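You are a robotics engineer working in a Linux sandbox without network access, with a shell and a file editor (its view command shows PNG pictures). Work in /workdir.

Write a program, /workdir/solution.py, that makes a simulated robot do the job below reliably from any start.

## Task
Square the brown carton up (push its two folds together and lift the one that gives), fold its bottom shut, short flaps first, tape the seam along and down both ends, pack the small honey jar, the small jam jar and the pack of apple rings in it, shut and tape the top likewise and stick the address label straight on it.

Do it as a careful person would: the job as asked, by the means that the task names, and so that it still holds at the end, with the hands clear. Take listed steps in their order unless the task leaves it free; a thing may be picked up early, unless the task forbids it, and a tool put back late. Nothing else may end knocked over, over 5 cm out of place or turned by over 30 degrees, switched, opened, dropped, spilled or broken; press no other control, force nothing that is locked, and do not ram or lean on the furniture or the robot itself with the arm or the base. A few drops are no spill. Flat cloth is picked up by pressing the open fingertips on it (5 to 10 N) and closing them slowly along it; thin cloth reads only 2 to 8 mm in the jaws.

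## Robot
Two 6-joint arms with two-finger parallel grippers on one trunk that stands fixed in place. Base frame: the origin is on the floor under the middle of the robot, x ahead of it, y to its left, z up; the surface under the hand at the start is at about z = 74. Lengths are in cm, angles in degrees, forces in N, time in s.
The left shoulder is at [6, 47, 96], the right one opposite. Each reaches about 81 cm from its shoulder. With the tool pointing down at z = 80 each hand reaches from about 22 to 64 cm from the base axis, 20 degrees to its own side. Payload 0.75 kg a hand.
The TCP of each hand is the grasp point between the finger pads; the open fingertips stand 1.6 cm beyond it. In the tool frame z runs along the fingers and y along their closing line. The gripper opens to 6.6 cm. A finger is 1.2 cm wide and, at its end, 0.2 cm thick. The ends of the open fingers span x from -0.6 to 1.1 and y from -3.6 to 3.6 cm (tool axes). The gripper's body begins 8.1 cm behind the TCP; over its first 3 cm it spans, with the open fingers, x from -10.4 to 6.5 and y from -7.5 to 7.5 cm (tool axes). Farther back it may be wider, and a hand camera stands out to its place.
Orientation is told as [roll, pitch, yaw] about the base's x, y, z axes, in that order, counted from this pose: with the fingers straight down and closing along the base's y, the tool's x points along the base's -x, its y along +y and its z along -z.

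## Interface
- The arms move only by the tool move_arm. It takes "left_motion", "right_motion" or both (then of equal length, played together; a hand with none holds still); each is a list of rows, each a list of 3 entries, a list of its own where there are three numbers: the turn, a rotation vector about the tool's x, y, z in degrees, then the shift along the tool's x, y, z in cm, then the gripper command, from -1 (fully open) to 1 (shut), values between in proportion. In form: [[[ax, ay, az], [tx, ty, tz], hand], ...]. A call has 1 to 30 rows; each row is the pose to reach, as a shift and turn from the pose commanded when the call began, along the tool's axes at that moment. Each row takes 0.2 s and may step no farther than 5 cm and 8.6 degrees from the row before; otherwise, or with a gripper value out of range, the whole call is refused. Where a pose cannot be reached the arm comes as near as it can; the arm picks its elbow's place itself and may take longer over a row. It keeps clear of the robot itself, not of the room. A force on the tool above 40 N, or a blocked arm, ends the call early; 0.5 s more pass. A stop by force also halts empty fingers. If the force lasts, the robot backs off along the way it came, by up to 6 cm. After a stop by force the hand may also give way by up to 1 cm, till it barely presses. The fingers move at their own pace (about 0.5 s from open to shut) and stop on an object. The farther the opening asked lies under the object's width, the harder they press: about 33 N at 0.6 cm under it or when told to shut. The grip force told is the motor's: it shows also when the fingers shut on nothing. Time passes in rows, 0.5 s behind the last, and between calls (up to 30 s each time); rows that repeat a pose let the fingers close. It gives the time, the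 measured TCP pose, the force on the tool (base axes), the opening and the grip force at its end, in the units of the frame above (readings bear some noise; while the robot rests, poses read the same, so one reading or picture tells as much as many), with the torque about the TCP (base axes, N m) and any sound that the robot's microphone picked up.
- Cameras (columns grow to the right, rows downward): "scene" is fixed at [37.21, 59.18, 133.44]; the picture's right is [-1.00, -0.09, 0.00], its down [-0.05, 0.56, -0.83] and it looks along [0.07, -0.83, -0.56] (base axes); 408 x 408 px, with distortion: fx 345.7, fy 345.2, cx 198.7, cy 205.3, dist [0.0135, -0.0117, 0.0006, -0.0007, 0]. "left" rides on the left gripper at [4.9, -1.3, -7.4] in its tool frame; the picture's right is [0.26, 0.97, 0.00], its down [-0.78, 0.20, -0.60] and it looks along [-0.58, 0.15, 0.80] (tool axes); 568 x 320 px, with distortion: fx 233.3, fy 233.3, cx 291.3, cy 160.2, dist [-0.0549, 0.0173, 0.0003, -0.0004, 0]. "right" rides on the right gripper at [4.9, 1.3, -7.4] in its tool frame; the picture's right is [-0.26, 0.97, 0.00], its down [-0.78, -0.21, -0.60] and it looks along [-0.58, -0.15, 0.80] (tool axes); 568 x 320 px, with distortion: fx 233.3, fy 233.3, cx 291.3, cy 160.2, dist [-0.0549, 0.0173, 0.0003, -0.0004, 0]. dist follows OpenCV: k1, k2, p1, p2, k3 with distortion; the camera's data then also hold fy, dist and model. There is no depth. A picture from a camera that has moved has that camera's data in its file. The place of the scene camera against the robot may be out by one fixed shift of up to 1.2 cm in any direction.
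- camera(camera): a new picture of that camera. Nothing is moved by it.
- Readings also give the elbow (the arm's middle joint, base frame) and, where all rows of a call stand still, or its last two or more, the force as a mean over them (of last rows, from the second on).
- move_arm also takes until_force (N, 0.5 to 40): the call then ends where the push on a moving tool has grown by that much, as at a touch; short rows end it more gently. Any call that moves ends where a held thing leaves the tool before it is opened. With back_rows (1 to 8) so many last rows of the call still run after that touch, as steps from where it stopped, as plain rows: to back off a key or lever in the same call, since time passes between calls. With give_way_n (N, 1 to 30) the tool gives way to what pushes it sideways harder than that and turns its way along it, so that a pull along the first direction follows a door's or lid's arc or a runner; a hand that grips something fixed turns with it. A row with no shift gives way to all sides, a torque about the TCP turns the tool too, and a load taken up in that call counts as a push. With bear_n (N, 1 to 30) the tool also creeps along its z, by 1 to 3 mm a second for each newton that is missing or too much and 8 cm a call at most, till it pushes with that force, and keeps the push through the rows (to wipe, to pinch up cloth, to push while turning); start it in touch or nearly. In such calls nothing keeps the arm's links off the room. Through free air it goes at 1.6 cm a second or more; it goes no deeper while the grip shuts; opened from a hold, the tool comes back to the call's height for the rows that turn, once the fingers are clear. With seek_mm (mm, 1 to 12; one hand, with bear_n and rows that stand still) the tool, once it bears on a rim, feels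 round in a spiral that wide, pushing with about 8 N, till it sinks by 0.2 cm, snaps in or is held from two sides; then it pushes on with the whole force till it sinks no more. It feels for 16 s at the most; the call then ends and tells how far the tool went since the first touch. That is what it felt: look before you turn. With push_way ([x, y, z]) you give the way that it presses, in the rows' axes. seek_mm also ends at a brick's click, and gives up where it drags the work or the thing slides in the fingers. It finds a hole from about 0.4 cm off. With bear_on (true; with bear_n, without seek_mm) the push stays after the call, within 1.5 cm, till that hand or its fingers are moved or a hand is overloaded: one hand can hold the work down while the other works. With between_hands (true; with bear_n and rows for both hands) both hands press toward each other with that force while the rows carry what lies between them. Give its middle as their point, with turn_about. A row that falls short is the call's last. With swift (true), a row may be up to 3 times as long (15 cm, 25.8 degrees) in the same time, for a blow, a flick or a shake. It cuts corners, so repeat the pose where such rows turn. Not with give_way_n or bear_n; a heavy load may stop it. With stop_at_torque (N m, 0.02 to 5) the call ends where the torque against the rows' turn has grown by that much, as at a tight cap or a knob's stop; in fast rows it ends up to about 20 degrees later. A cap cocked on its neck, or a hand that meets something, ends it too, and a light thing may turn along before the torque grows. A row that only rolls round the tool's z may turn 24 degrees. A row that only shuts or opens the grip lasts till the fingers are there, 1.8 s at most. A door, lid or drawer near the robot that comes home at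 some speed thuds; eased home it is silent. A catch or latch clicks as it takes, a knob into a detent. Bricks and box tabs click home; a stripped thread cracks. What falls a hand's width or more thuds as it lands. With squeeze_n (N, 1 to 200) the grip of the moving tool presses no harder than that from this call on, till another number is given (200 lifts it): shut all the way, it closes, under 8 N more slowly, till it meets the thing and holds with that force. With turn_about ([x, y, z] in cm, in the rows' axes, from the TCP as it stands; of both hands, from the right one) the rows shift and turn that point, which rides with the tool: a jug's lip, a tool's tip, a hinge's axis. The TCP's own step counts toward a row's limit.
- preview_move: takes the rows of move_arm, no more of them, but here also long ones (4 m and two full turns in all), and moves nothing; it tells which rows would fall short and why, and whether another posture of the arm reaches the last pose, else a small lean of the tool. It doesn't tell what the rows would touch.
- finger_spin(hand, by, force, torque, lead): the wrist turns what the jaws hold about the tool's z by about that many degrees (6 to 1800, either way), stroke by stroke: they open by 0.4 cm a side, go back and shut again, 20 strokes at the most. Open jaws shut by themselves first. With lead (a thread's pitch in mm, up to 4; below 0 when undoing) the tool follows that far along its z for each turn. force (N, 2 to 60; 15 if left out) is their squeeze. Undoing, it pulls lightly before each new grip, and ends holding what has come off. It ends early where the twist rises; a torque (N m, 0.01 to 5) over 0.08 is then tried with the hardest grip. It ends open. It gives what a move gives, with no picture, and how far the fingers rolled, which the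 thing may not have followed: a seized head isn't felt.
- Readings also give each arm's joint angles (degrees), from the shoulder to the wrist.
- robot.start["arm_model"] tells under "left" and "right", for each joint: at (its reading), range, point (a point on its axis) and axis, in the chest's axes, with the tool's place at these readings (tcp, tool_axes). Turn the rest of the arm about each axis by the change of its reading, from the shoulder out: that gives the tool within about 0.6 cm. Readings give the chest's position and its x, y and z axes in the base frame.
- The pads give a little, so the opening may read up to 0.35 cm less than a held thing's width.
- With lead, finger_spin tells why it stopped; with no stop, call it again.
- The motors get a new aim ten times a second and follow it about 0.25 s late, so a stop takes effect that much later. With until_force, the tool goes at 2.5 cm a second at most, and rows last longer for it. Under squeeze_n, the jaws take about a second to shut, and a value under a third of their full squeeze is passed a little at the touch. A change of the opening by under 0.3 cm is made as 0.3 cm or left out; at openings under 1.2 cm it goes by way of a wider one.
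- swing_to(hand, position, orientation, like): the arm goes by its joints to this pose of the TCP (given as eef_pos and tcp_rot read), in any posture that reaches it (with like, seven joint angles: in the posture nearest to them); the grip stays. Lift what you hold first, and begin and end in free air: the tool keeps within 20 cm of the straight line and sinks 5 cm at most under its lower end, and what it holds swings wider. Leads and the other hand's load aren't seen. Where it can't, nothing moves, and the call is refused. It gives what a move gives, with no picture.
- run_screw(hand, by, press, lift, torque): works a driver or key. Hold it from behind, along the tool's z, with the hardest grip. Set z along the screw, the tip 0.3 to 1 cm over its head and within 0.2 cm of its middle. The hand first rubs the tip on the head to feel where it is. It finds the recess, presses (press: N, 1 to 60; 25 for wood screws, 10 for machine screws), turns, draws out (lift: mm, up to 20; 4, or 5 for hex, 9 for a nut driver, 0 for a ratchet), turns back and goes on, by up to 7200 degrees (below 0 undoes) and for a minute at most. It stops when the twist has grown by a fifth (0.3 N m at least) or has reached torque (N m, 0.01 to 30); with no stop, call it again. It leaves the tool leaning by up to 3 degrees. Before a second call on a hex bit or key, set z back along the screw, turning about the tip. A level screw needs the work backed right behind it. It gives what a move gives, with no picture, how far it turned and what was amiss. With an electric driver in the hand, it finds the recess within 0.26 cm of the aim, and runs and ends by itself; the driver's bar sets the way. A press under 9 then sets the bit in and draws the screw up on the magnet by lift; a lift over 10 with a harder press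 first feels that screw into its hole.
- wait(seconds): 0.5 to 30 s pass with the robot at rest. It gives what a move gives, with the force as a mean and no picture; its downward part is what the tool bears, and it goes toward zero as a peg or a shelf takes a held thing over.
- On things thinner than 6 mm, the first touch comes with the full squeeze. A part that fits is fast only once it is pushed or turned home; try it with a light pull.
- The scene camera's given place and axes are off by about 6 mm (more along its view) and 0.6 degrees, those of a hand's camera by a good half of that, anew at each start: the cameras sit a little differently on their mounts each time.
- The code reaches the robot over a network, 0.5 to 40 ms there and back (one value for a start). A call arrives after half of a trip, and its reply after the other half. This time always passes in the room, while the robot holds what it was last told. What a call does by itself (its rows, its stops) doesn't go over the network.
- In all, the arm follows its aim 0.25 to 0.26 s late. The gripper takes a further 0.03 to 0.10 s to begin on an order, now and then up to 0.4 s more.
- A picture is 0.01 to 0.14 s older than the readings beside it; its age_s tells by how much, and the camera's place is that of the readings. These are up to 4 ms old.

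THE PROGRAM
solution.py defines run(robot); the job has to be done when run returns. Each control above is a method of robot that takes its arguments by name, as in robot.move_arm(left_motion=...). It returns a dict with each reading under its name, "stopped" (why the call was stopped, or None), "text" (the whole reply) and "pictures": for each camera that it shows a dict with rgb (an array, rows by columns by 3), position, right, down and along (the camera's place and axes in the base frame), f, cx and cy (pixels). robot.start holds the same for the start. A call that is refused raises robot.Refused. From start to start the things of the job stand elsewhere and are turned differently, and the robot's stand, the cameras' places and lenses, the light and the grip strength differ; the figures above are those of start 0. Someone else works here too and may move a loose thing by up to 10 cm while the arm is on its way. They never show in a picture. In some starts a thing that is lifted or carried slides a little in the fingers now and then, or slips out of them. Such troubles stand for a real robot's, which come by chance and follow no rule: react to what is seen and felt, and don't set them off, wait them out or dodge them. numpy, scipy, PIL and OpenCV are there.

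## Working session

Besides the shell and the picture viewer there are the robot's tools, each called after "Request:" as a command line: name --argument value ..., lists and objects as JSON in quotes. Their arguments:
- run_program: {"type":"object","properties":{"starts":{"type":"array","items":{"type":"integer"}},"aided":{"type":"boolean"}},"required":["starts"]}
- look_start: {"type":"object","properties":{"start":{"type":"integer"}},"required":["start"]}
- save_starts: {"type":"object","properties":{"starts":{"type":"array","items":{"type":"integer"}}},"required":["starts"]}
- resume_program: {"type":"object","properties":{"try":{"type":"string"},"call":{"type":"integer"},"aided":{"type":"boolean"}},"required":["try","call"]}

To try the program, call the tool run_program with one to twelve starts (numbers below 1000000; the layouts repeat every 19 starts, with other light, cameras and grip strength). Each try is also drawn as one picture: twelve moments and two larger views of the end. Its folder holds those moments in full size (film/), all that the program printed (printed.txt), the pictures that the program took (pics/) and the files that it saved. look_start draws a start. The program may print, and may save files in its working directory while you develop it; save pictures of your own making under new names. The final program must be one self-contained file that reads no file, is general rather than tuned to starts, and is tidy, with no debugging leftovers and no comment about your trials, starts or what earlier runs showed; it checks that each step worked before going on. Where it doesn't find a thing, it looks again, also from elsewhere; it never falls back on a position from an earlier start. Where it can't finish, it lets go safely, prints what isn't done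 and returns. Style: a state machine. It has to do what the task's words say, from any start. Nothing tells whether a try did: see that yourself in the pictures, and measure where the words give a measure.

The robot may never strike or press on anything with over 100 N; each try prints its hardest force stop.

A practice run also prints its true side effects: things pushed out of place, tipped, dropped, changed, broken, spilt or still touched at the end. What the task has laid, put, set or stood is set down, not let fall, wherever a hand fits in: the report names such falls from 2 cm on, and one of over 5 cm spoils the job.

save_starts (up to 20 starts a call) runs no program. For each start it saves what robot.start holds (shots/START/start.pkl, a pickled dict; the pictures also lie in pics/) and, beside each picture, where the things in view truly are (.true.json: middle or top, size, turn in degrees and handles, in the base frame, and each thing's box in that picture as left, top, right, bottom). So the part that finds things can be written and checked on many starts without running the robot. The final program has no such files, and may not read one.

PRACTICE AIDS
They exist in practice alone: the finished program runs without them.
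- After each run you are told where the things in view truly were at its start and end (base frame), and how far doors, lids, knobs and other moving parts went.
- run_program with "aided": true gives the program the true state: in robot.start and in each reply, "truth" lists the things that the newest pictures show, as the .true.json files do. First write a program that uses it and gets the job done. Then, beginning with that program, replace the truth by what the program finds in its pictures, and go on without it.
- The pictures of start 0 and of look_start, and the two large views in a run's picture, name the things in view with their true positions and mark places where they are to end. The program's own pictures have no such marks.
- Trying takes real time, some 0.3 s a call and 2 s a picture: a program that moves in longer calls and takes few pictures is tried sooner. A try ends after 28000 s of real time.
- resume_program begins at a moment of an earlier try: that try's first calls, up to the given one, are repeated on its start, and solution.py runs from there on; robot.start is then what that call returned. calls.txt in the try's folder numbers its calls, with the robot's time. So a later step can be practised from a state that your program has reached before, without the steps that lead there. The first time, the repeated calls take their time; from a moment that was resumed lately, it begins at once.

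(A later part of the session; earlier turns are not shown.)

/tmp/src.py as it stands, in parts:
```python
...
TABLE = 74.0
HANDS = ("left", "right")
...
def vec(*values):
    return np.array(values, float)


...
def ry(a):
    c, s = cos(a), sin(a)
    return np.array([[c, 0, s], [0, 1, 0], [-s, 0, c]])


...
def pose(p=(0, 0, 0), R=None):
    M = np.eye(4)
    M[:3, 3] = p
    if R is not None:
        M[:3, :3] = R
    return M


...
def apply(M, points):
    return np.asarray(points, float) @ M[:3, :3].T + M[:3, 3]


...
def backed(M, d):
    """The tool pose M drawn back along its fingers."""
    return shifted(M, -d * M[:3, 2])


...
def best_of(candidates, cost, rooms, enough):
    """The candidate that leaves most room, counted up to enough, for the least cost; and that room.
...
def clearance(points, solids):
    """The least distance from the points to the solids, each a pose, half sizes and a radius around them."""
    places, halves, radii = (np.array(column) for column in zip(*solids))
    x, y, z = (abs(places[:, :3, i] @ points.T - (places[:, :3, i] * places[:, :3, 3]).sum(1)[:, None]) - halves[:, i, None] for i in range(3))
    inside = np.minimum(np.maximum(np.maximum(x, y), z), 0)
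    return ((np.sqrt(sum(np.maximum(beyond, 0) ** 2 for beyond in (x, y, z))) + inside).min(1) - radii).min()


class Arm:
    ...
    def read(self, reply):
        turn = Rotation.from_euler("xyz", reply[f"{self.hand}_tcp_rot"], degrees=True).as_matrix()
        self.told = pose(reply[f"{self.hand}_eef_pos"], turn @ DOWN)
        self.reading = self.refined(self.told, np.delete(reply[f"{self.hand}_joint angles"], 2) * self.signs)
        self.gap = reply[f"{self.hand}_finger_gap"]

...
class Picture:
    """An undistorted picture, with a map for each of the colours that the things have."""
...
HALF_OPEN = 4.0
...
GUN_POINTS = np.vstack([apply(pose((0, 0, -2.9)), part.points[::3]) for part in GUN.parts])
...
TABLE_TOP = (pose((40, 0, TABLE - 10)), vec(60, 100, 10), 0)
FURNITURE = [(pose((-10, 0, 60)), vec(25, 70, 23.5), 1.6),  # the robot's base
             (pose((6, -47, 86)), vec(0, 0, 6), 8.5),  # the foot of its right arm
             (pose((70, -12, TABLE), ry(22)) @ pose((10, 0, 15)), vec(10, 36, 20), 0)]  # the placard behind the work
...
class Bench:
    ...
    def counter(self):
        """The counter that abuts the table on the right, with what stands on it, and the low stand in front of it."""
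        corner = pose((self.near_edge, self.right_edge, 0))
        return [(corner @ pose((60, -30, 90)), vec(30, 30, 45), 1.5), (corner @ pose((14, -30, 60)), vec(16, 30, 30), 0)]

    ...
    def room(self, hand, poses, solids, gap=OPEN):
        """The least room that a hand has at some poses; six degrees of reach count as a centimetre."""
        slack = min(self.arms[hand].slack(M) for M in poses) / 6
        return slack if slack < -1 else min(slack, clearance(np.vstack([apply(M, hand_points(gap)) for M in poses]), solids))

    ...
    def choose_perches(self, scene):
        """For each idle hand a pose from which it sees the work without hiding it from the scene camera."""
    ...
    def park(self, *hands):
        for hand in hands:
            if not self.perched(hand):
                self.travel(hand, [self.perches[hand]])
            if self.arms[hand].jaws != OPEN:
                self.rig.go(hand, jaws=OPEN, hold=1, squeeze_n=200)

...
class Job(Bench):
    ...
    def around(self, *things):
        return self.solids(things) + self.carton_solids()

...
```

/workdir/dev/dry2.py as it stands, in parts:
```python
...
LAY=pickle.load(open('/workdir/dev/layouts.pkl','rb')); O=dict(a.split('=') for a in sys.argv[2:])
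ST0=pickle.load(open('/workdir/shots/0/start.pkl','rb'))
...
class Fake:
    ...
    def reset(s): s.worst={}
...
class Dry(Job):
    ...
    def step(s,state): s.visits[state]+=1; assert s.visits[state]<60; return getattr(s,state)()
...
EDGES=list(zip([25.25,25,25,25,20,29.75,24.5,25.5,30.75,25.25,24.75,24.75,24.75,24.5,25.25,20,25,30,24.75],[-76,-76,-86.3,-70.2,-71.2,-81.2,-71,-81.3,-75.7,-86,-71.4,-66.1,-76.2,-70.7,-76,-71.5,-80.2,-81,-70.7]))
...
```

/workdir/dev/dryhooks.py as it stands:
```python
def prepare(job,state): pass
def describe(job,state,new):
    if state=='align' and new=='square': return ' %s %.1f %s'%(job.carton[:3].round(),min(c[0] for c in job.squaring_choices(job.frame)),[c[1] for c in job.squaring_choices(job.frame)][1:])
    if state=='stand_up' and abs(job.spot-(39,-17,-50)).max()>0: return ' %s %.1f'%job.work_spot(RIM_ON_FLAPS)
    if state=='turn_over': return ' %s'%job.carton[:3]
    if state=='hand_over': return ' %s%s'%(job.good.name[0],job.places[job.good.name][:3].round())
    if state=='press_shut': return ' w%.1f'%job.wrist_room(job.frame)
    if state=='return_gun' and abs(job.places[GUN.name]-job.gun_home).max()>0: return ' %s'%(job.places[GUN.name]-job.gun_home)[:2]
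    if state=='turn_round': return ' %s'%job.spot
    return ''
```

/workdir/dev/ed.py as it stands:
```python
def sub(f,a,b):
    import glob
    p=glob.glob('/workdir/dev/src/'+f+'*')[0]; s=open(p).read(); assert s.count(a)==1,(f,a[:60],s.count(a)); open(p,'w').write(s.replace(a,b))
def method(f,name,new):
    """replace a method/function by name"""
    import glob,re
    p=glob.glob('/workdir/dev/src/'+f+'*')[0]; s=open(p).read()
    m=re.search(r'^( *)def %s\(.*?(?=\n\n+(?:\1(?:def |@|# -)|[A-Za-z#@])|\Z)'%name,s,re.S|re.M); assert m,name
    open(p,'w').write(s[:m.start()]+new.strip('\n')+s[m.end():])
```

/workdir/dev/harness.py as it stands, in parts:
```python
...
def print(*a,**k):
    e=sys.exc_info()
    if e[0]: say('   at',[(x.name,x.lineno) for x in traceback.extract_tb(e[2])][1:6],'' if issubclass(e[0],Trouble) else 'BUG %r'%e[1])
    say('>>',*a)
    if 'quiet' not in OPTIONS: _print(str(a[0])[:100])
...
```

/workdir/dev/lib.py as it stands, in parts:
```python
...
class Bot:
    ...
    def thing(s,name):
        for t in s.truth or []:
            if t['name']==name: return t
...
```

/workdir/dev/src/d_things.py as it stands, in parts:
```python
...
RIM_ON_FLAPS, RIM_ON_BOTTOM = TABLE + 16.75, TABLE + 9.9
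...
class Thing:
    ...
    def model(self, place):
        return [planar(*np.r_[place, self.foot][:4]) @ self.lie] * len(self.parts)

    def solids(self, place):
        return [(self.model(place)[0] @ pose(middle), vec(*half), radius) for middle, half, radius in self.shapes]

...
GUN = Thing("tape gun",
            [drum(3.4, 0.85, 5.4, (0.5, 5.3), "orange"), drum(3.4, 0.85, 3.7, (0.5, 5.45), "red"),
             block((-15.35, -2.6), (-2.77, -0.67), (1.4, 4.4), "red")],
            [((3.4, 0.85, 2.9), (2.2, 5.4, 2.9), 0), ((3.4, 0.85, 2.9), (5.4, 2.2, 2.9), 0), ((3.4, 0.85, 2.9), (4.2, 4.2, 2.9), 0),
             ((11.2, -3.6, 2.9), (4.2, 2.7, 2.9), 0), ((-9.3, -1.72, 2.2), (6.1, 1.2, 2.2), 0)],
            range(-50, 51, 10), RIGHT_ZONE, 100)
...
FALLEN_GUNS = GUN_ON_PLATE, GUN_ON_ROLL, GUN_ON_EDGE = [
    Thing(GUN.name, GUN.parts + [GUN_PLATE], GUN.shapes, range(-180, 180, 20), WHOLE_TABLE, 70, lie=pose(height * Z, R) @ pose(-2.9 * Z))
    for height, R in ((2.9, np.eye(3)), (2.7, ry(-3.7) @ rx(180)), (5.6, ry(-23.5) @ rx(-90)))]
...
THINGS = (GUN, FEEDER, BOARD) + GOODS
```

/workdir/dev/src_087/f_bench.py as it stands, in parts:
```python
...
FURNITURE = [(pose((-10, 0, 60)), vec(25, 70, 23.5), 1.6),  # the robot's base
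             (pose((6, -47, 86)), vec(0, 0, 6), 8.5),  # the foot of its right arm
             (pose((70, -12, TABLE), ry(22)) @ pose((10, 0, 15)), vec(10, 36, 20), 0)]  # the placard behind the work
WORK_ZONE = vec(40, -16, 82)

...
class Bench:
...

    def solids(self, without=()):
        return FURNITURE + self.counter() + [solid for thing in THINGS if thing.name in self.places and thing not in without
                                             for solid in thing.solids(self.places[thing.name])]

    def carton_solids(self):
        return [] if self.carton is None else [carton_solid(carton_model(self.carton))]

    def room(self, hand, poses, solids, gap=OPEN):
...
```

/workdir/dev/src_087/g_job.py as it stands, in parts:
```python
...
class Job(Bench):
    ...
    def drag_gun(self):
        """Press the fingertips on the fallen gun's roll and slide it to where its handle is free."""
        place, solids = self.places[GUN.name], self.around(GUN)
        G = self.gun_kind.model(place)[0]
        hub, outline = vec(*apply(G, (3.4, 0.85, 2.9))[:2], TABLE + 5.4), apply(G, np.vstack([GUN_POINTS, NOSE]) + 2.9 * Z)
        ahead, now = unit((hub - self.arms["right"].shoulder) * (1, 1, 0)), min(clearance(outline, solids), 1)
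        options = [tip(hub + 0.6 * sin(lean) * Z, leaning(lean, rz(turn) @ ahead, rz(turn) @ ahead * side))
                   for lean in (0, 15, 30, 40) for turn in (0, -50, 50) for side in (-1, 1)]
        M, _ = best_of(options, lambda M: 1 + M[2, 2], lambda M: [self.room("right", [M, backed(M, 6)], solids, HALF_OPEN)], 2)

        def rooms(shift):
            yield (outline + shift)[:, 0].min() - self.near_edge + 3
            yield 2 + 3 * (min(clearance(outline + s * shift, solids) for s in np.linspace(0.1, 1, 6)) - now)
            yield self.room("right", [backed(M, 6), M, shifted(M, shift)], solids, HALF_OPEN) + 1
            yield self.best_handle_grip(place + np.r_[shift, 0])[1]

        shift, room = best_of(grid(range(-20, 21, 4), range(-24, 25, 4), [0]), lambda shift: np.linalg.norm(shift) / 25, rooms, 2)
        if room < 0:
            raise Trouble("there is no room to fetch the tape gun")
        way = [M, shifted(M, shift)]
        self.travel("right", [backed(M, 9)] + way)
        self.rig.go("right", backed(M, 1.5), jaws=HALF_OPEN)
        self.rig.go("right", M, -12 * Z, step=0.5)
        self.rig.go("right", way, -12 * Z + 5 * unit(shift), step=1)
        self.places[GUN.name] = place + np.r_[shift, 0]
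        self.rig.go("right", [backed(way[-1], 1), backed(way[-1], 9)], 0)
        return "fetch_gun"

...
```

```bash
cd /workdir && cat dev/src/b_robot.py && cat dev/build.py && ls dev runs 2>/dev/null | head -150
```

```text
# ---------------------------------------------------------------- the robot

OPEN = 6.6
TIP = 1.6  # the fingertips' place beyond the TCP
DOWN = np.diag([-1.0, 1, -1])


class Trouble(Exception):
    """A step did not turn out as it should."""


class Stopped(Trouble):
    """A move was cut short."""


def tip(point, R):
    """The tool pose that puts the middle between the fingertips at a point."""
    return pose(point - R[:, 2] * TIP, R)


@functools.lru_cache(None)
def hand_points(gap=OPEN):
    """Points on the outside of the fingers, their rail, the camera, the housing and the wrist."""
    points = [grid([-2.3, 2.3], np.linspace(-7.5, 7.5, 9), [-8.1, -11]), grid([4.3, 6.6], [-2.6, 0, 2.6], [-7.7, -10.2]),
              grid([-3.5, 3.5], [-3, 3], [-13, -16, -20])]
    points += [grid([x], [-3, 0, 3], [z]) for x, z in ((-7, -12.5), (-8.7, -11.5), (-10.4, -10.5), (-13, -13), (-12, -15.5))]
    for back in (0, 1, 2, 3, 4.5, 6, 7.4):
        points.append(grid(vec(-1, 0, 1) * (0.6 + 0.324 * back), vec(-1, 1) * (gap / 2 + 0.2 + 0.306 * back), [TIP - back]))
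    return np.vstack(points)


def clearance(points, solids):
    """The least distance from the points to the solids, each a pose, half sizes and a radius around them."""
    places, halves, radii = (np.array(column) for column in zip(*solids))
    x, y, z = (abs(places[:, :3, i] @ points.T - (places[:, :3, i] * places[:, :3, 3]).sum(1)[:, None]) - halves[:, i, None] for i in range(3))
    inside = np.minimum(np.maximum(np.maximum(x, y), z), 0)
    return ((np.sqrt(sum(np.maximum(beyond, 0) ** 2 for beyond in (x, y, z))) + inside).min(1) - radii).min()


class Arm:
    """One arm: its kinematics, what its readings are off by and what it was last told."""

    UPPER, FORE, HAND, BEND = 30.585, 30.0, 19.972, 11.225
    FLANGE = ry(-90) @ DOWN
    LOW, HIGH = vec(-175, -104, 2, -175, -105, -175), vec(175, 70, 172, 175, 126, 175)
    SAG = vec(0, -1.03, -0.33, 0, 0, 0)  # by how much a command has to lead a joint: against weight,
    PLAY = vec(0.17, 1.0, 0.45, 0.28, 0.3, 0.22)  # against friction,
    STIFFNESS = vec(2.9, 4.3, 3.6, 1.15, 1.8, 0.38)  # and against a load (N m per degree)

    def __init__(self, hand, reply):
        self.hand = hand
        self.shoulder = vec(6, 47 if hand == "left" else -47, 96)
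        self.base = pose(self.shoulder)
        self.signs = vec(-1, 1, 1, -1, 1, -1) if hand == "left" else np.ones(6)
        self.offset = np.zeros(6)
        self.trend = np.zeros(6)
        self.jaws = OPEN
        self.read(reply)
        self.rest()

    def read(self, reply):
        turn = Rotation.from_euler("xyz", reply[f"{self.hand}_tcp_rot"], degrees=True).as_matrix()
        self.told = pose(reply[f"{self.hand}_eef_pos"], turn @ DOWN)
        self.reading = self.refined(self.told, np.delete(reply[f"{self.hand}_joint angles"], 2) * self.signs)
        self.gap = reply[f"{self.hand}_finger_gap"]

    def refined(self, told, reading):
        q = self.solve(self.base @ shifted(told, -self.shoulder), reading)
        return reading if abs(q - reading).max() > 3 else q

    def as_told(self, reading):
        """The tool pose that the robot itself reckons from these joint readings."""
        return self.chain(reading, pose(self.shoulder))[0]

    def rest(self):
        """Note that the arm is commanded to where it is."""
        self.command, self.goal, self.load = self.told, self.tool, np.zeros(6)

    def settle(self):
        """Stay right here from now on, without leading the joints against their friction."""
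        self.goal, self.trend = self.tool, np.zeros(6)

    @property
    def q(self):
        return self.reading + self.offset

    @property
    def tool(self):
        return self.forward(self.q)

    def chain(self, q, base=None):
        """The tool's pose, a point on each joint's axis, and these axes."""
        base = self.base if base is None else base
        waist = base[:3, :3] @ rz(q[0])
        elbow = base[:3, 3] + waist @ ry(q[1] + self.BEND) @ Z * self.UPPER
        fore = waist @ ry(q[1] + q[2] - 90)
        wrist = elbow + fore[:, 0] * self.FORE
        rolled = fore @ rx(q[3])
        bent = rolled @ ry(q[4])
        R = bent @ rx(q[5]) @ self.FLANGE
        return (pose(wrist + R[:, 2] * self.HAND, R), np.array([base[:3, 3]] * 2 + [elbow] + [wrist] * 3),
                np.array([waist[:, 2], waist[:, 1], waist[:, 1], fore[:, 0], rolled[:, 1], bent[:, 0]]))

    def forward(self, q):
        return self.chain(q)[0]

    def solve(self, M, near=None):
        """Joint angles for a tool pose; with near, those of the nearer wrist posture. Out of reach, the elbow overshoots."""
        M = inverse(self.base) @ M
        d = M[:3, 3] - M[:3, 2] * self.HAND
        length = np.linalg.norm(d)
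        span = min(max(length, 5), self.UPPER + self.FORE - 0.02)
        dip = np.degrees(np.arccos(d[2] / length))
        a, b = np.degrees(np.arccos([(m * m + span * span - n * n) / (2 * m * span)
                                     for m, n in ((self.UPPER, self.FORE), (self.FORE, self.UPPER))]))
        W = (rz(heading(d)) @ ry(dip + b - 90)).T @ M[:3, :3] @ self.FLANGE.T
        wrist = np.degrees([np.arctan2(W[1, 0], -W[2, 0]), np.arccos(min(max(W[0, 0], -1), 1)), np.arctan2(W[0, 1], W[0, 2])])
        q = vec(heading(d), dip - a - self.BEND, a + b + self.BEND - 4 * abs(length - span), *wrist)
        if near is None:
            return q
        return min((near + wrap(option - near) for option in (q, self.flipped(q))), key=lambda o: abs(o - near).sum())

    @staticmethod
    def flipped(q):
        return wrap(q * vec(1, 1, 1, 1, -1, 1) + vec(0, 0, 0, 180, 0, 180))

    def margin(self, q):
        """Degrees left to the nearest joint limit or to the stretched elbow."""
        return min((q - self.offset - self.LOW).min(), (self.HIGH - q + self.offset).min(), q[2] - 22)

    def slack(self, M):
        """Degrees by which a pose lies within reach and away from the straight wrist."""
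        q = self.solve(M)
        return min(self.margin(q * (1, 1, 1, 0, 1, 0)), q[4] - 6)

    def reach(self, M, near):
        """Joint angles within the limits for a tool pose; where need be, the tool leans about its fingertips."""
        q = self.solve(M, near)
        if self.margin(q) >= 1:
            return q

        def miss(q):
            N = self.forward(q)
            return np.r_[apply(N, Z * TIP) - apply(M, Z * TIP), to_rotvec(N[:3, :3].T @ M[:3, :3]) / 25]

        low, high = np.maximum(self.LOW + self.offset, vec(-999, -999, 22, -999, -999, -999)) + 1, self.HIGH + self.offset - 1
        best = least_squares(miss, np.clip(q, low + 0.01, high - 0.01), bounds=(low, high), xtol=1e-4)
        if np.linalg.norm(best.fun) > 1.3:
            raise Trouble(f"the {self.hand} hand does not reach {M[:3, 3].round()}")
        return best.x

    def posture(self, way):
        """The joint angles at the start of a way from which all of it is best followed."""
        first = self.solve(way[0])
        poses = [blend(A, B, s) for A, B in zip(way, way[1:]) for s in np.linspace(0, 1, int(distance(A, B)[1] / 25) + 3)[1:]]
        options = []
        for start in (first, self.flipped(first)):
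            joints = list(itertools.accumulate(poses, lambda q, M: self.solve(M, q), initial=start))
            least = min(self.margin(np.r_[0, 0, 90, q[3:]]) for q in joints)
            options.append((100 * min(least, 5) + 10 * min(least, 30) - abs(start - self.q).sum(), start))
        return self.reach(way[0], max(options, key=lambda option: option[0])[1])

    def between(self, A, B, near=None):
        """Evenly spaced joint angles from pose A to pose B, in those wrist postures that lie closest together."""
        a, b = self.solve(A, near), self.solve(B)
        pairs = itertools.product([a, self.flipped(a)] if near is None else [a], [b, self.flipped(b)])
        a, b = min(pairs, key=lambda pair: abs(pair[1] - pair[0]).sum() - 50 * sum(min(self.margin(q), 0) for q in pair))
        a, b = self.reach(A, a), self.reach(B, b)
        return np.linspace(a, b, int(abs(b - a).max() / 10) + 3)

    def glide_way(self, A, B):
        return [self.forward(q) for q in self.between(A, B)]

    def body(self, q, gap=OPEN):
        """Points on the hand and along the forearm."""
        M, joints, _ = self.chain(q)
        fore = np.linspace(joints[3], joints[2], 6)
        return np.vstack([apply(M, hand_points(gap)), fore - 3.5 * Z, fore + 3 * Y, fore - 3 * Y])

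    def commands(self, targets):
        """The poses to command so that the tool gets to each target's pose and exerts its load there."""
        q, trend, out = self.q, self.trend, []
        for M, load, _ in targets:
            new = self.reach(M, q)
            moving = abs(new - q) > 0.06
            trend, q = np.where(moving, np.sign(new - q), trend), np.where(moving, new, q)
            _, joints, axes = self.chain(new)
            torque = np.cross(axes, M[:3, 3] - joints) @ load[:3] / 100 + axes @ load[3:]
            lead = new - self.offset + self.SAG + self.PLAY * trend + torque / self.STIFFNESS
            out.append((self.as_told(np.clip(lead, self.LOW + 0.1, self.HIGH - 0.1)), trend))
        return out

    def stations(self, poses, loads, jaws):
        """A way as a list of (pose, load, opening) that begins with the present one; None keeps a value."""
        poses = np.reshape(self.goal if poses is None else poses, (-1, 4, 4))
        loads = np.atleast_2d(self.load if loads is None else np.asarray(loads, float))
        loads = np.pad(loads, ((0, 0), (0, 6 - loads.shape[1])))
        openings = np.atleast_1d(self.jaws if jaws is None else jaws)
        first = (self.goal, self.load, self.jaws if len(openings) > 1 else openings[0])
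        return [first] + [tuple(v[min(i, len(v) - 1)] for v in (poses, loads, openings)) for i in range(len(poses))]


class Rig:
    """Moves both arms by true tool poses and by the forces that the tools are to exert."""

    def __init__(self, robot):
        self.robot = robot
        self.arms = {hand: Arm(hand, robot.start) for hand in HANDS}
        self.heard = []

    def call(self, control, **arguments):
        try:
            reply = getattr(self.robot, control)(**arguments)
        except self.robot.Refused as refusal:
            raise Trouble(f"{control} was refused: {refusal}") from refusal
        for arm in self.arms.values():
            arm.read(reply)
        for line in reply["text"].splitlines():
            if line.startswith("heard:"):
                self.heard += [sound.strip() for sound in line[6:].split(",")]
        return reply

    def wait(self, seconds):
        self.call("wait", seconds=seconds)

    def swing(self, hand, q, splits=3):
        """Go to a posture by the joints; a swing that is refused is made in halves."""
        arm = self.arms[hand]
        M = arm.as_told(q - arm.offset)
        turn = Rotation.from_matrix(M[:3, :3] @ DOWN).as_euler("xyz", degrees=True)
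        try:
            reply = self.call("swing_to", hand=hand, position=M[:3, 3].tolist(), orientation=turn.tolist(),
                              like=np.insert((q - arm.offset) * arm.signs, 2, 0).tolist())
        except Trouble:
            if not splits:
                raise
            self.swing(hand, (arm.q + q) / 2, splits - 1)
            return self.swing(hand, q, splits - 1)
        arm.command, arm.goal, arm.load = M, arm.forward(q), np.zeros(6)
        if reply["stopped"]:
            arm.rest()
            raise Stopped(reply["stopped"])

    def go(self, hand, poses=None, force=None, jaws=None, **options):
        self.move({hand: (poses, force, jaws)}, **options)

    def glide(self, hand, M, **options):
        """Carry something to a pose so that the joints turn evenly. Rows cannot pass the straight wrist, a swing can."""
        arm = self.arms[hand]
        joints = arm.between(arm.goal, M, arm.q)
        straight = [i for i, q in enumerate(joints[:-1]) if abs(q[4]) < 14]
        if straight:
            self.go(hand, [arm.forward(q) for q in joints[:max(straight[0], 1)]], turn=8, **options)
            joints = joints[straight[-1] + 1:]
            self.swing(hand, joints[0])
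        self.go(hand, [arm.forward(q) for q in joints], turn=8, **options)

    def move(self, ways, step=2.5, turn=6.0, hold=0, insist=False, **options):
        """Play a way (poses, loads, openings) for one hand or for each, in rows of at most step and turn.

        With insist it goes on after a few stops, as the joints' friction alone can cause them.
        """
        stations = {hand: self.arms[hand].stations(*way) for hand, way in ways.items()}
        count = max(map(len, stations.values()))
        stations = {hand: way + way[-1:] * (count - len(way)) for hand, way in stations.items()}
        targets = {hand: [] for hand in ways}
        for i in range(1, count):
            pairs = {hand: way[i - 1:i + 1] for hand, way in stations.items()}
            rows = max(np.max(vec(*distance(a[0], b[0]), np.linalg.norm(b[1] - a[1]), 1) / (step, turn, 2, 1)) for a, b in pairs.values())
            for hand, (a, b) in pairs.items():
                targets[hand] += [(blend(a[0], b[0], s), a[1] + (b[1] - a[1]) * s, a[2] + (b[2] - a[2]) * s)
                                  for s in np.linspace(0, 1, int(rows + 0.999) + 1)[1:]]
        targets = {hand: way + way[-1:] * hold for hand, way in targets.items()}
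        for _ in range(6):
            done = self.play(targets, insist, options)
            if done is None:
                return
            targets = {hand: way[done:] for hand, way in targets.items()}
        raise Stopped("the move is cut short again and again")

    def play(self, targets, insist, options):
        """Send the targets as rows. Returns None, or the target to go on from after a harmless stop."""
        commands = {hand: self.arms[hand].commands(way) for hand, way in targets.items()}
        last, rows = {hand: self.arms[hand].command for hand in targets}, []
        for i in range(len(next(iter(targets.values())))):
            parts = max(np.max(vec(*distance(last[hand], commands[hand][i][0])) / (4.9, 8.4)) for hand in targets)
            for s in np.linspace(0, 1, int(parts) + 2)[1:]:
                rows.append((i, {hand: blend(last[hand], commands[hand][i][0], s) for hand in targets}))
            last = rows[-1][1]
        for first in range(0, len(rows), 30):
            batch, motions = rows[first:first + 30], {}
            for hand in targets:
                steps = [(inverse(self.arms[hand].command) @ poses[hand], targets[hand][i][2]) for i, poses in batch]
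                motions[f"{hand}_motion"] = [[to_rotvec(D[:3, :3]).tolist(), D[:3, 3].tolist(), float(1 - 2 * np.clip(jaws / OPEN, 0, 1))]
                                             for D, jaws in steps]
            reply = self.call("move_arm", **motions, **options)
            cut = reply["stopped"] or next((line for line in reply["text"].splitlines() if "hand out of reach" in line), None)
            row = re.search(r"stopped in row (\d+)", cut or "")
            i, poses = batch[min(int(row[1]), len(batch)) - 1 if row else -1]
            for hand in targets:
                arm = self.arms[hand]
                (arm.goal, arm.load, arm.jaws), arm.command, arm.trend = targets[hand][i], poses[hand], commands[hand][i][1]
                if cut:
                    arm.rest()
            empty = cut and all(targets[hand][i][2] > 0.5 for hand in targets if f"({hand} hand)" in cut)
            if cut and (empty if "left the tool" in cut else insist):
                return i
            if cut:
                raise Stopped(cut)
        return None

    def free(self, hand, joints, solids, gap=OPEN):
        """The least clearance from the solids while the joints go straight from each posture to the next."""
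        arm = self.arms[hand]
        between = [q for a, b in zip(joints, joints[1:]) for q in np.linspace(a, b, int(abs((b - a) * (3, 3, 2, 1, 1, 0.7)).max() / 9) + 2)]
        return min(clearance(arm.body(q, gap), solids) for q in between)

    def travel(self, hand, way, solids):
        """Swing through free air to the first pose of a way, in the posture that suits all of it."""
        arm = self.arms[hand]
        goal = arm.posture(way)
        inward = [vec(0, 0, 0), vec(0, 0, 8), vec(-3, 0, 16), vec(-6, arm.shoulder[1] / 5, 22), vec(-10, arm.shoulder[1] / 2.5, 25)]
        ends = [[q for q in (arm.solve(shifted(arm.forward(end), d), end) for d in inward) if arm.margin(q) > 0] or [end] for end in (arm.q, goal)]
        needed = min(3.0, *(clearance(arm.body(q), solids) - 0.3 for q in (arm.q, goal)))
        best = None
        for i, j in sorted(itertools.product(*(range(len(e)) for e in ends)), key=lambda pair: (max(pair), sum(pair))):
            joints = [arm.q, ends[0][i], ends[1][j], goal]
            room = self.free(hand, joints, solids)
            if best is None or room > best[0]:
                best = room, joints
            if room >= needed:
                break
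        for a, b in zip(best[1], best[1][1:]):
            if abs(b - a).max() > 0.01:
                for q in np.linspace(a, b, int(abs((b - a) * (1.5, 1.5, 1.5, 1, 1, 0.4)).max() / 75) + 2)[1:]:
                    self.swing(hand, q)


"""build.py [--final] [stop=STATE] [resume=RUN:STATE[:k]] [key=value ...]"""
import sys,glob,pickle,re
def source():
    s=''.join(open(f).read().rstrip('\n')+'\n\n\n' for f in sorted(glob.glob('/workdir/dev/src/*.py'))).rstrip('\n')+'\n'
    return s.replace('\n\n\n    ','\n\n    ')
if __name__=='__main__':
    s=source()
    if '--final' not in sys.argv:
        o=dict(a.split('=',1) for a in sys.argv[1:])
        if 'resume' in o:
            r=o['resume'].split(':'); f=sorted(glob.glob('/workdir/runs/%s/snap_*_%s.pkl'%(r[0],r[1])))[int(r[2]) if len(r)>2 else 0]
            o['resume']=f; print('resume',r[0],'call',int(f.split('snap_')[1].split('_')[0]))
        s+='\n\nOPTIONS=%r\n'%o+open('/workdir/dev/harness.py').read()
    open('/workdir/solution.py','w').write(s); compile(s,'solution.py','exec')
dev:
__pycache__
brief.py
build.py
cal053.pkl
calls.py
casts.py
crop.py
dry.py
dry2.py
dryall.sh
dryfetch.py
dryhooks.py
ed.py
edge0.py
edge1.py
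exp_close.py
exp_flap.py
exp_flip.py
exp_fold.py
exp_gun.py
exp_long.py
exp_pack.py
exp_square.py
exp_stand.py
exp_tape.py
exp_top.py
exp_vflip.py
feval.py
final_083.py
final_086.py
final_087.py
findset
flipq.py
fset.py
gunlib.py
gunlog.py
harness.py
laydraw.py
layouts.pkl
layouts.py
lib.py
mkset.py
montage.py
old
picsheet.py
report.py
sheet.py
show.py
spans.py
src
src_065
src_069
src_074
src_076
src_083
src_084
src_085
src_086
src_087
strk.py
strokes.py
strz.py
sysid.py
sysid2.py
sysid3.py
torq.py
ulib.py
utape.py
vlib.py
x.py
x1.py
x_drop.py
x_edge.py
x_flip.py
x_inject.py
x_near.py
x_over.py
x_probe.py

runs:
002_start0
003_start0
004_start0
005_start0
006_start0
007_start0
008_start18
009_start18
010_start18
010_start5
011_start18
012_start18
013_start0
014_start18
015_start18
016_start18
017_start18
018_start18
019_start18
020_start18
021_start18
022_start18
023_start18
024_start18
025_start18
026_start18
027_start18
028_start18
029_start18
030_start18
031_start18
032_start18
033_start18
034_start18
035_start18
036_start18
037_start18
038_start18
039_start18
040_start18
041_start18
042_start18
043_start18
044_start18
045_start18
046_start18
047_start18
048_start18
049_start18
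050_start18
051_start18
052_start18
053_start13
053_start18
053_start5
054_start0
054_start2
055_start0
055_start2
055_start8
056_start8
057_start8
058_start0
058_start18
059_start0
060_start0
061_start0
062_start0
063_start0
```

```bash
cd /workdir
python3 - <<'E'
exec(open('/workdir/dev/ed.py').read())
sub('f','''             (pose((6, -47, 86)), vec(0, 0, 6), 8.5),  # the foot of its right arm
             (pose((70, -12, TABLE), ry(22)) @ pose((10, 0, 15)), vec(10, 36, 20), 0)]  # the placard behind the work
''','''             (pose((6, -47, 86)), vec(0, 0, 6), 8.5)]  # the foot of its right arm
''')
sub('f','''    def solids(self, without=()):
        return FURNITURE + self.counter() + [solid for thing in THINGS if thing.name in self.places and thing not in without
                                             for solid in thing.solids(self.places[thing.name])]
''','''    def solids(self, without=()):
        """The furniture and the things on the table. The placard that leans behind the work is taken to be just beyond them all."""
        things = [(thing, solid) for thing in THINGS if thing.name in self.places for solid in thing.solids(self.places[thing.name])]
        foot = max([70] + [M[0, 3] + abs(M[0, :3]) @ half + radius for _, (M, half, radius) in things])
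        placard = pose((foot, -12, TABLE), ry(22)) @ pose((10, 0, 15)), vec(10, 36, 20), 0
        return FURNITURE + [placard] + self.counter() + [solid for thing, solid in things if thing not in without]
''')
E
grep -n "FURNITURE" dev/*.py dev/src/*.py | grep -v final_; sed -n 1,200p dev/dry2.py
```

```text
dev/src/f_bench.py:4:FURNITURE = [(pose((-10, 0, 60)), vec(25, 70, 23.5), 1.6),  # the robot's base
dev/src/f_bench.py:82:        return FURNITURE + [placard] + self.counter() + [solid for thing, solid in things if thing not in without]
"""dry2.py LAYOUTS [stop=STATE] [v=1]: kinematic dry run with perfect perception; prints least room/margins per state"""
exec(open('/workdir/dev/vlib.py').read())
import traceback
LAY=pickle.load(open('/workdir/dev/layouts.pkl','rb')); O=dict(a.split('=') for a in sys.argv[2:])
ST0=pickle.load(open('/workdir/shots/0/start.pkl','rb'))
Arm.STIFFNESS=Arm.STIFFNESS*1e6
class Fake:
    class Refused(Exception): pass
    def __init__(s):
        s.start=ST0; s.st={k:v for k,v in ST0.items() if k!='pictures'}; s.k={h:Arm(h,ST0) for h in HANDS}; s.q={h:a.q for h,a in s.k.items()}; s.cmd={h:a.told for h,a in s.k.items()}; s.n=0; s.reset(); s.job=None
    def reset(s): s.worst={}
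    def note(s,k,v):
        if v<s.worst.get(k,(99,))[0]:
            fr=sys._getframe(1); w=''
            while fr:
                if fr.f_code.co_name==s.state: w=fr.f_lineno
                fr=fr.f_back
            s.worst[k]=v,w
    def rep(s): s.n+=1; return dict(s.st,text='heard: rip',stopped=None)
    def put(s,h,q):
        a=s.k[h]; s.q[h]=q; M=a.forward(q); s.st[h+'_eef_pos']=M[:3,3]; s.st[h+'_tcp_rot']=Rotation.from_matrix(M[:3,:3]@DOWN).as_euler('xyz',degrees=True); s.st[h+'_joint angles']=np.insert(q*a.signs,2,0)
        s.note('lim'+h[0],a.margin(q)); s.note('q5'+h[0],abs(q[4]))
        if s.job.places: s.note('room'+h[0],clearance(a.body(q,s.job.arms[h].jaws),s.job.solids(s.without())))
        o=HANDS[h=='left']; P,Q=a.body(q)[::2],s.k[o].body(s.q[o])[::2]; s.note('hands',np.linalg.norm(P[:,None]-Q,axis=2).min())
    def without(s): return {'take_gun':[GUN],'tape':[GUN],'return_gun':[GUN],'hand_over':GOODS,'put_in':GOODS,'take_label':[FEEDER]}.get(s.state,())
    def move_arm(s,left_motion=None,right_motion=None,**k):
        ms={h:m for h,m in(('left',left_motion),('right',right_motion)) if m}; C=dict(s.cmd)
        for i in range(len(next(iter(ms.values())))):
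            for h,m in ms.items():
                s.cmd[h]=M=C[h]@pose(m[i][1],from_rotvec(m[i][0])); q=s.k[h].solve(M,s.q[h])
                if q[2]<14: s.note('unreach'+h[0],-1); continue
                s.note('jump'+h[0],40-abs(q-s.q[h]).max()); s.put(h,q-Arm.SAG); s.st[h+'_finger_gap']=3.3*(1-m[i][2])
        return s.rep()
    def swing_to(s,hand,position,orientation,like):
        s.cmd[hand]=M=pose(position,Rotation.from_euler('xyz',orientation,degrees=True).as_matrix()@DOWN); q0=s.q[hand]; q=s.k[hand].solve(M,np.delete(like,2)*s.k[hand].signs)
        for x in np.linspace(q0,q,6)[1:]:
            w=s.worst.get('q5'+hand[0]); s.put(hand,x); s.worst.pop('q5'+hand[0],0)
            if w: s.worst['q5'+hand[0]]=w
        return s.rep()
    def wait(s,seconds): return s.rep()
class Dry(Job):
    def look(s): return []
    def find_carton(s): s.carton=np.array(s.carton,float); s.before=s.carton.copy()
    def tape_seen(s): return np.ones(14)
    def see_label(s): return np.eye(4)
    def check_label(s): s.labelled=True; return "assess"
    def step(s,state): s.visits[state]+=1; assert s.visits[state]<60; return getattr(s,state)()
    def close_look(s,thing,hand): return np.eye(4)
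    def check_grip(s,*a): pass
    def miss(s,hand): return np.zeros(3)
    def find_things(s,*a): pass
    def see_gun(s): pass
    def confirm_carton(s,*a): pass
    def gone(s,t): return False
    def shot(s): pass
exec(open('/workdir/dev/dryhooks.py').read())
EDGES=list(zip([25.25,25,25,25,20,29.75,24.5,25.5,30.75,25.25,24.75,24.75,24.75,24.5,25.25,20,25,30,24.75],[-76,-76,-86.3,-70.2,-71.2,-81.2,-71,-81.3,-75.7,-86,-71.4,-66.1,-76.2,-70.7,-76,-71.5,-80.2,-81,-70.7]))
_reach=Arm.reach
def reach(s,M,near):
    q=_reach(s,M,near); f.note('eas'+s.hand[0],-distance(s.forward(q),M)[1]); return q
Arm.reach=reach
for st in (range(19) if sys.argv[1]=='all' else map(int,sys.argv[1].split(','))):
    f=Fake(); job=f.job=Dry(f); f.state='park'; job.choose_perches(Picture('scene',ST0['pictures']['scene'])); job.park(*HANDS)
    job.places={k:np.array(v) for k,v in LAY[st]['places'].items()}; job.carton=np.r_[LAY[st]['flat'],2]; job.gun_home=job.places[GUN.name]; job.near_edge,job.right_edge=EDGES[st]; job.eyes.take=lambda eye:None; state='assess'; t0=time.time(); out=[]
    if 'goto' in O: state=O['goto']; prepare(job,state)
    try:
        while state not in('done',O.get('stop')):
            f.state=state; f.reset(); t1=time.time(); new=job.step(state)
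            bad=['%s %.1f@%s'%(k,*v) for k,v in f.worst.items() if v[0]<{'eas':-4,'lim':-1,'q5':10,'roo':-0.1,'han':.8,'jum':15,'unr':0}[k[:3] if k[:2]!='q5' else 'q5']]
            info=describe(job,state,new)
            if bad or info or 'v' in O: out.append('%s%s%s%s'%(state,info,' [%s]'%', '.join(bad) if bad else '',' %.0fs'%(time.time()-t1) if time.time()-t1>8 else ''))
            state=new
    except Exception as e: out.append('FAIL %s %r %s'%(state,e,[x.lineno for x in traceback.extract_tb(e.__traceback__)][2:]))
    print(st,' | '.join(out),'n=%d'%f.n,flush=True)
```

```bash
cd /workdir && cat dev/harness.py && cat dev/x_inject.py && cat dev/strz.py
```

```text
import pickle,sys,time,copy,traceback,warnings; warnings.simplefilter('ignore')
sys.path.insert(0,'/workdir/dev')
import lib as L
cv2.setNumThreads(1)
_print=print; _full=open('full.txt','w')
def say(*a): _print(*a,file=_full,flush=True)
def print(*a,**k):
    e=sys.exc_info()
    if e[0]: say('   at',[(x.name,x.lineno) for x in traceback.extract_tb(e[2])][1:6],'' if issubclass(e[0],Trouble) else 'BUG %r'%e[1])
    say('>>',*a)
    if 'quiet' not in OPTIONS: _print(str(a[0])[:100])
np.set_printoptions(precision=1,suppress=True,linewidth=170)
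class Proxy:
    def __init__(s,robot,n=0):
        s.r=robot; s.start=robot.start; s.Refused=robot.Refused; s.n=n; s.log=[]; s.truth=robot.start.get('truth',[]); s.seen={}; s.fresh={}; s.last=robot.start; s.state=''; s.heard=''
    def __getattr__(s,name):
        def f(**k):
            s.n+=1
            try: r=getattr(s.r,name)(**k)
            except s.Refused as e: say('  !!',s.n,name,'refused',str(e)[:150]); raise
            if 'clock' in r: s.last=r
            if 'truth' in r:
                s.truth=r['truth']
                if name=='camera':
                    for t in s.truth:
                        o=s.seen.get(t['name'])
                        if o and 'centre' in t and not t['name'].endswith(('flap','wall','apple','top')) and np.linalg.norm(np.subtract(o['centre'],t['centre']))>1.5: say('     moved',s.n,t['name'],f0(o['centre']),f0(t['centre']),t.get('yaw'),t.get('tilt',''))
                    s.seen.update({t['name']:t for t in s.truth}); s.fresh.update({t['name']:t for t in s.truth})
            if name in('move_arm','swing_to'): s.fresh={}
            fr=sys._getframe(1); who=[]
            while fr:
                if isinstance(fr.f_locals.get('self'),Job) and fr.f_code.co_name not in('step','g'): who.append('%s:%d'%(fr.f_code.co_name,fr.f_lineno))
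                fr=fr.f_back
            e=dict(kind='pic' if name=='camera' else name,n=s.n,t=time.time(),reply={a:b for a,b in r.items() if a not in('text','pictures')},last={a:b for a,b in s.last.items() if a not in('text','pictures','truth')},who=who,state=s.state,cam=k.get('camera'))
            if name!='camera': e['reply'].pop('truth',0)
            else:
                d=r['pictures'][k['camera']]; e['file']='p%03d_%s_%s.png'%(s.n,k['camera'],s.state); cv2.imwrite(e['file'],d['rgb'][...,::-1]); e['reply']['pictures']={k['camera']:{a:b for a,b in d.items() if a!='rgb'}}
            e['goal']={h:a.goal for h,a in s.job.arms.items()}; e['load']={h:a.load for h,a in s.job.arms.items()}
            if len(s.log): s.log[-1].update(goal=e['goal'],load=e['load'],tool={h:a.tool for h,a in s.job.arms.items()})
            s.log.append(e)
            x=[l for l in r.get('text','').split('\n') if l.startswith(('stopped','heard')) or 'out of reach' in l]
            s.heard+=''.join(w.strip()[0] for l in x if l.startswith('heard') for w in l[6:].split(',') if w.strip() in('rip','snap'))+('.' if s.state=='tape' and name=='move_arm' else '')
            x=[l for l in x if not re.fullmatch(r'heard: (rip|snap|, )*',l)]
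            if x: say('  !!',s.n,who[-1] if who else '',re.sub(r' \(the readings.*|the force on the tool passed its limit|stopped in ','',' | '.join(x))[:130])
            return r
        return f
def snapshot(job):
    return dict(job={k:v for k,v in vars(job).items() if k not in('rig','arms','eyes','pictures','visits','good','gun_kind')},visits=dict(job.visits),good=job.good and job.good.name,holds={h:tuple(v) for h,v in job.holds.items()},
        arms={h:vars(a) for h,a in job.arms.items()},eyes={k:v for k,v in vars(job.eyes).items() if k not in('rig','arms')},seen=job.rig.robot.seen)
exec(open('/workdir/dev/report.py').read())
def run(robot):
    snap=pickle.load(open(OPTIONS['resume'],'rb')) if 'resume' in OPTIONS else None
    px=Proxy(robot,snap['n'] if snap else 0); state='survey'
    if snap: px.start=snap['start']; px.seen=snap['seen']
    job=px.job=Job(px); hook_job(job,px); t0=time.time()
    if snap: restore(job,snap); state=OPTIONS.get('goto',snap['state']); px.last=snap['last']
    else: pickle.dump(px.start,open('start.pkl','wb'))
    def dump():
        d=snapshot(job); d['job'].pop('holds'); pickle.dump(dict(d,n=px.n,state=state,start=dict(px.start,pictures={k:dict(v,rgb=None) for k,v in px.start['pictures'].items()}),last={a:b for a,b in px.last.items() if a!='pictures'}),open('snap_%04d_%s.pkl'%(px.n,state),'wb'))
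        pickle.dump(px.log,open('log.pkl','wb'))
    try:
        if 'exp' in OPTIONS:
            exec(open('/workdir/'+OPTIONS['exp']).read(),globals()); px.state='exp'; state=experiment(job,px) or 'done'
        while state not in('done',OPTIONS.get('stop')):
            if time.time()-t0>60*float(OPTIONS.get('minutes',75)): print('OUT OF TIME'); break
            dump(); px.state=state; new=job.step(state)
            try: report(job,px,state,new,time.time()-t0)
            except Exception: traceback.print_exc(file=_full)
            state=new
    except Exception as e: print('CRASH',px.n,state,repr(e)[:90])
    finally: dump()
PLAN={(32, 72, 98, 26, -12, 107): '', (32, 15, 106, 26, -13, 109): '', (34, 11, 100, 36, -21, 102): 'B:honey', (39, 14, 96, 36, -21, 101): 'A:honey', (37, 20, 103, 34, -8, 100): 'C:honey', (38, 18, 99, 32, -15, 102): 'G', (42, 22, 100, 39, -14, 96): 'G', (33, 72, 107, 37, -19, 99): 'A:jam', (35, 5, 96, 35, -22, 105): 'B:jam', (35, 22, 103, 34, -11, 102): 'C:jam', (32, 16, 106, 28, -8, 106): 'A:pack', (39, 14, 96, 36, -22, 104): 'M:jam'}

def experiment(job,px):
    key=np.r_[px.start['left_eef_pos'],px.start['right_eef_pos']]; plan=PLAN[min(PLAN,key=lambda k:np.linalg.norm(key-k))]; say('PLAN',plan); todo=[plan]
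    glide=job.rig.glide
    def drop(hand):
        todo[0]=''; say('DROP',plan,f0(job.arms[hand].tool[:3,3])); job.rig.go(hand,jaws=OPEN,hold=4,squeeze_n=200); job.rig.go(hand,jaws=0,hold=4); raise Stopped('injected drop')
    def g(hand,M,*a,**k):
        p=todo[0]; arm=job.arms[hand]
        if p=='G' and px.state=='take_gun':
            bh=Job.best_handle_grip; first=[]
            def b(self,place):
                if not first: first.append(place[:2].copy())
                o,r=bh(self,place); return o,(r if np.linalg.norm(place[:2]-first[0])>7 else -1)
            Job.best_handle_grip=b
            drop(hand)
        if len(p)>1 and hand in job.holds and job.holds[hand].what.startswith(p[2:]):
            if p[0]=='A' and px.state=='put_in': drop(hand)
            if p[0]=='B' and px.state=='put_in': glide(hand,M,*a,**k); job.rig.go(hand,shifted(M,-6*Z)); drop(hand)
            if p[0]=='M' and px.state=='put_in' or p[0]=='C' and px.state in('hand_over','put_in'):
                way=arm.glide_way(arm.goal,M); glide(hand,way[len(way)//2]); drop(hand)
        return glide(hand,M,*a,**k)
    job.rig.glide=g
    return 'survey'
"""strz.py RUN [starts]: true z (read-true) [tilt read-true] per stage over the far edge and the top"""
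import sys,re,glob
run=sys.argv[1]
for d in sorted(glob.glob(f'runs/{run}_start*')):
    if len(sys.argv)>2 and d.split('start')[1] not in sys.argv[2:]: continue
    cur=[]
    for l in open(d+'/full.txt'):
        m=re.match(r'\s+g\((.*?)\) is\((.*?)\) t(\S+) F\((.*?)\) gap(\S+) TRUE\((.*?)\) t(\S+) box\((.*?)\) ?(\S*)',l)
        if m: cur.append(([float(x) for x in m[1].split()],[float(x) for x in m[2].split()],[float(x) for x in m[6].split()],float(m[3]),float(m[7]),m[9],[float(x) for x in m[4].split()]))
        elif 'check_tape>assess' in l:
            c=l.split('(')[1].split(')')[0].split()
            s=[x for x in cur if -9.5<x[0][0]<12 and x[0][1]>0]
            print(d.split('start')[1].rjust(4),''.join('#' if int(x)>10 else '.' for x in c[::-1]),'|'.join(f"{x[2][0]:.1f},{x[2][2]:.1f}({x[1][2]-x[2][2]:+.1f},{x[3]-x[4]:+.0f})" for x in s))
            cur=[]
```

```bash
cd /workdir && python3 - <<'E'
exec(open('/workdir/dev/ed.py').read())
sub('g','''        place, solids = self.places[GUN.name], self.around(GUN)
        G = self.gun_kind.model(place)[0]
        hub,''','''        place, solids = self.places[GUN.name], self.around(GUN)
        G, below = self.gun_kind.model(place)[0], [TABLE_TOP, self.gun_kind.solids(place)[-1]]
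        hub,''')
sub('g','''for lean in (0, 15, 30, 40) for turn in (0, -50, 50) for side in (-1, 1)]
        M, _ = best_of(options, lambda M: 1 + M[2, 2], lambda M: [self.room("right", [M, backed(M, 6)], solids, HALF_OPEN)], 2)''',
'''for lean in (0, 15, 30, 40, 48, 56) for turn in (0, -50, 50) for side in (-1, 1)]
        M, _ = best_of(options, lambda M: 1 + M[2, 2], lambda M: [self.room("right", [M, backed(M, 6)], solids + below, HALF_OPEN)], 1)''')
E
cat > dev/dryfar.py <<'E'
"""kinematic dry run of fetch_gun/drag_gun for fallen places far out"""
src=open('/workdir/dev/dry2.py').read().split("for st in (range(19)")[0]; import sys; A=sys.argv[1:]; sys.argv=['x','0']; exec(src)
rng=np.random.default_rng(int(A[0])); x0,x1=float(A[1]),float(A[2]); ok=0
for k in range(int(A[3])):
    st=5 if k==0 else rng.integers(19); f=Fake(); job=f.job=Dry(f); f.state='park'; job.choose_perches(Picture('scene',ST0['pictures']['scene'])); job.park(*HANDS)
    job.near_edge,job.right_edge=EDGES[st]
    job.places={k:np.array(v) for k,v in LAY[st]['places'].items()}; job.gun_home=job.places[GUN.name]; job.eyes.take=lambda eye:None
    job.carton=vec(39,-17,-50,RIM_ON_FLAPS,90,46,84,46,84); job.gun_fallen=True
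    kind=FALLEN_GUNS[k%2]
    while 1:
        place=vec(rng.uniform(x0,x1),rng.uniform(-70,-15),rng.uniform(-180,180),74) if k else vec(75.9,-48.8,94,74)
        job.places[GUN.name]=place
        pts=apply(kind.model(place)[0],GUN_POINTS+2.9*Z)
        if clearance(pts,job.around(GUN))>-0.2 and pts[:,0].max()<83 and place[0]>job.near_edge+3 or k==0: break
    job.find_fallen=lambda kinds,hand:kind; f.without=lambda:[GUN]; out=[]; state='fetch_gun'; t0=time.time()
    try:
        for i in range(8):
            f.state=state; f.reset(); new=job.step(state)
            bad=['%s %.1f@%s'%(k,*v) for k,v in f.worst.items() if v[0]<{'eas':-4,'lim':-1,'q5':10,'roo':-0.1,'han':.8,'jum':15,'unr':0}[k[:3] if k[:2]!='q5' else 'q5']]
            if bad: out.append(state+str(bad))
            if state=='drag_gun': out.append('drag->%s'%job.places[GUN.name][:2].round())
            state=new
            if new=='assess': ok+=1; break
        else: out.append('LOOP')
    except Exception as e: out.append('FAIL %s %r'%(state,e))
    print(k,'L%d'%st,place[:3].round(),*out,'%.0fs'%(time.time()-t0),flush=True)
print('ok',ok)
E
(timeout 550 python3 dev/dryfar.py 1 62 80 24 > /tmp/o1 &  timeout 550 python3 dev/dryfar.py 2 28 66 30 > /tmp/o2; wait; cat /tmp/o1 /tmp/o2) | sed -e 's/\. \+/ /g' -e 's/\[ \+/[/g' -e 's/\.\]/]/g'
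```

```text
0 L5 [76 -49 94] drag->[60 -49] fetch_gun['easr -6.4@2043'] return_gun['easr -6.4@2008'] 1s
1 L8 [68 -47 118] fetch_gun['easr -15.2@2043'] return_gun['easr -15.2@2008'] 0s
2 L9 [64 -48 -107] fetch_gun['easr -9.2@2043'] return_gun['easr -9.2@2008'] 0s
3 L9 [73 -27 41] FAIL fetch_gun Trouble('the right hand does not reach [71 -27 103]') 0s
4 L4 [74 -27 -111] drag->[62 -35] fetch_gun['easr -7.8@2043'] return_gun['easr -7.8@2008'] 1s
5 L10 [75 -24 -79] drag->[59 -44] 1s
6 L15 [66 -35 110] drag->[58 -35] fetch_gun['easr -4.8@2043'] return_gun['easr -4.8@2008'] 0s
7 L18 [65 -43 142] fetch_gun['easr -11.2@2043'] return_gun['easr -11.2@2008'] 0s
8 L18 [63 -25 -121] fetch_gun['easr -16.0@2043'] return_gun['easr -16.0@2008'] 0s
9 L2 [69 -70 -86] drag->[61 -70] fetch_gun['easr -19.5@2043'] return_gun['easr -19.5@2008'] 0s
10 L7 [70 -64 48] drag->[62 -60] fetch_gun['easr -13.7@2043'] return_gun['easr -13.7@2008'] 0s
11 L14 [78 -35 112] drag_gun['q5r 3.8@2069'] drag->[62 -47] 1s
12 L7 [68 -40 -109] drag->[60 -40] 0s
13 L14 [66 -56 -154] drag->[58 -52] 0s
14 L18 [67 -28 71] fetch_gun['easr -32.2@2043'] return_gun['easr -32.2@2008'] 0s
15 L14 [69 -47 59] fetch_gun['easr -21.7@2043'] return_gun['easr -21.7@2008'] 0s
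16 L2 [70 -38 122] drag->[58 -38] 0s
17 L13 [69 -45 -48] fetch_gun['easr -24.3@2043'] return_gun['easr -24.3@2008'] 0s
18 L13 [64 -59 -78] fetch_gun['easr -11.2@2043', 'roomr -2.8@2043'] return_gun['easr -11.2@2008', 'roomr -2.6@2008'] 0s
19 L3 [68 -38 170] drag->[60 -42] 0s
20 L5 [76 -26 93] drag_gun['jumpr 11.5@2069', 'q5r 2.7@2069'] drag->[60 -38] fetch_gun['easr -8.1@2043'] return_gun['easr -8.1@2008'] 1s
21 L13 [63 -43 -103] fetch_gun['easr -13.0@2043', 'roomr -0.1@2040'] return_gun['easr -13.0@2008'] 0s
22 L11 [64 -42 103] drag->[60 -42] fetch_gun['easr -8.1@2043'] return_gun['easr -8.1@2008'] 0s
23 L18 [65 -48 -97] drag->[57 -48] 0s
ok 23
0 L5 [76 -49 94] drag->[60 -49] fetch_gun['easr -6.4@2043'] return_gun['easr -6.4@2008'] 1s
1 L15 [51 -30 -112] 0s
2 L4 [30 -55 57] 0s
3 L5 [34 -46 61] 0s
4 L10 [44 -35 168] 0s
5 L16 [43 -60 -55] 0s
6 L12 [54 -64 -142] 0s
7 L18 [62 -33 126] fetch_gun['easr -4.8@2043'] return_gun['easr -4.8@2008'] 0s
8 L3 [52 -48 6] 0s
9 L14 [61 -46 141] 0s
10 L11 [54 -51 8] 0s
11 L1 [57 -48 -109] 0s
12 L4 [52 -42 157] 0s
13 L15 [50 -36 2] 0s
14 L14 [65 -58 68] drag->[61 -58] fetch_gun['easr -8.8@2043'] return_gun['easr -8.8@2008'] 0s
15 L18 [30 -54 154] 0s
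16 L10 [42 -41 -178] 0s
17 L16 [36 -46 -71] 0s
18 L2 [51 -54 147] 0s
19 L8 [57 -66 -113] fetch_gun['easr -8.5@2043'] return_gun['easr -8.5@2008'] 0s
20 L18 [61 -26 -161] fetch_gun['easr -12.5@2043'] return_gun['easr -12.5@2008'] 0s
21 L14 [51 -65 -88] 0s
22 L18 [52 -49 -19] 0s
23 L11 [59 -40 105] 0s
24 L15 [49 -54 -142] 0s
25 L11 [62 -33 -106] fetch_gun['easr -14.1@2043'] return_gun['easr -14.1@2008'] 0s
26 L0 [38 -44 115] 0s
27 L10 [65 -18 -92] drag->[57 -34] 1s
28 L2 [52 -50 71] 0s
29 L11 [46 -38 46] 0s
ok 30
```

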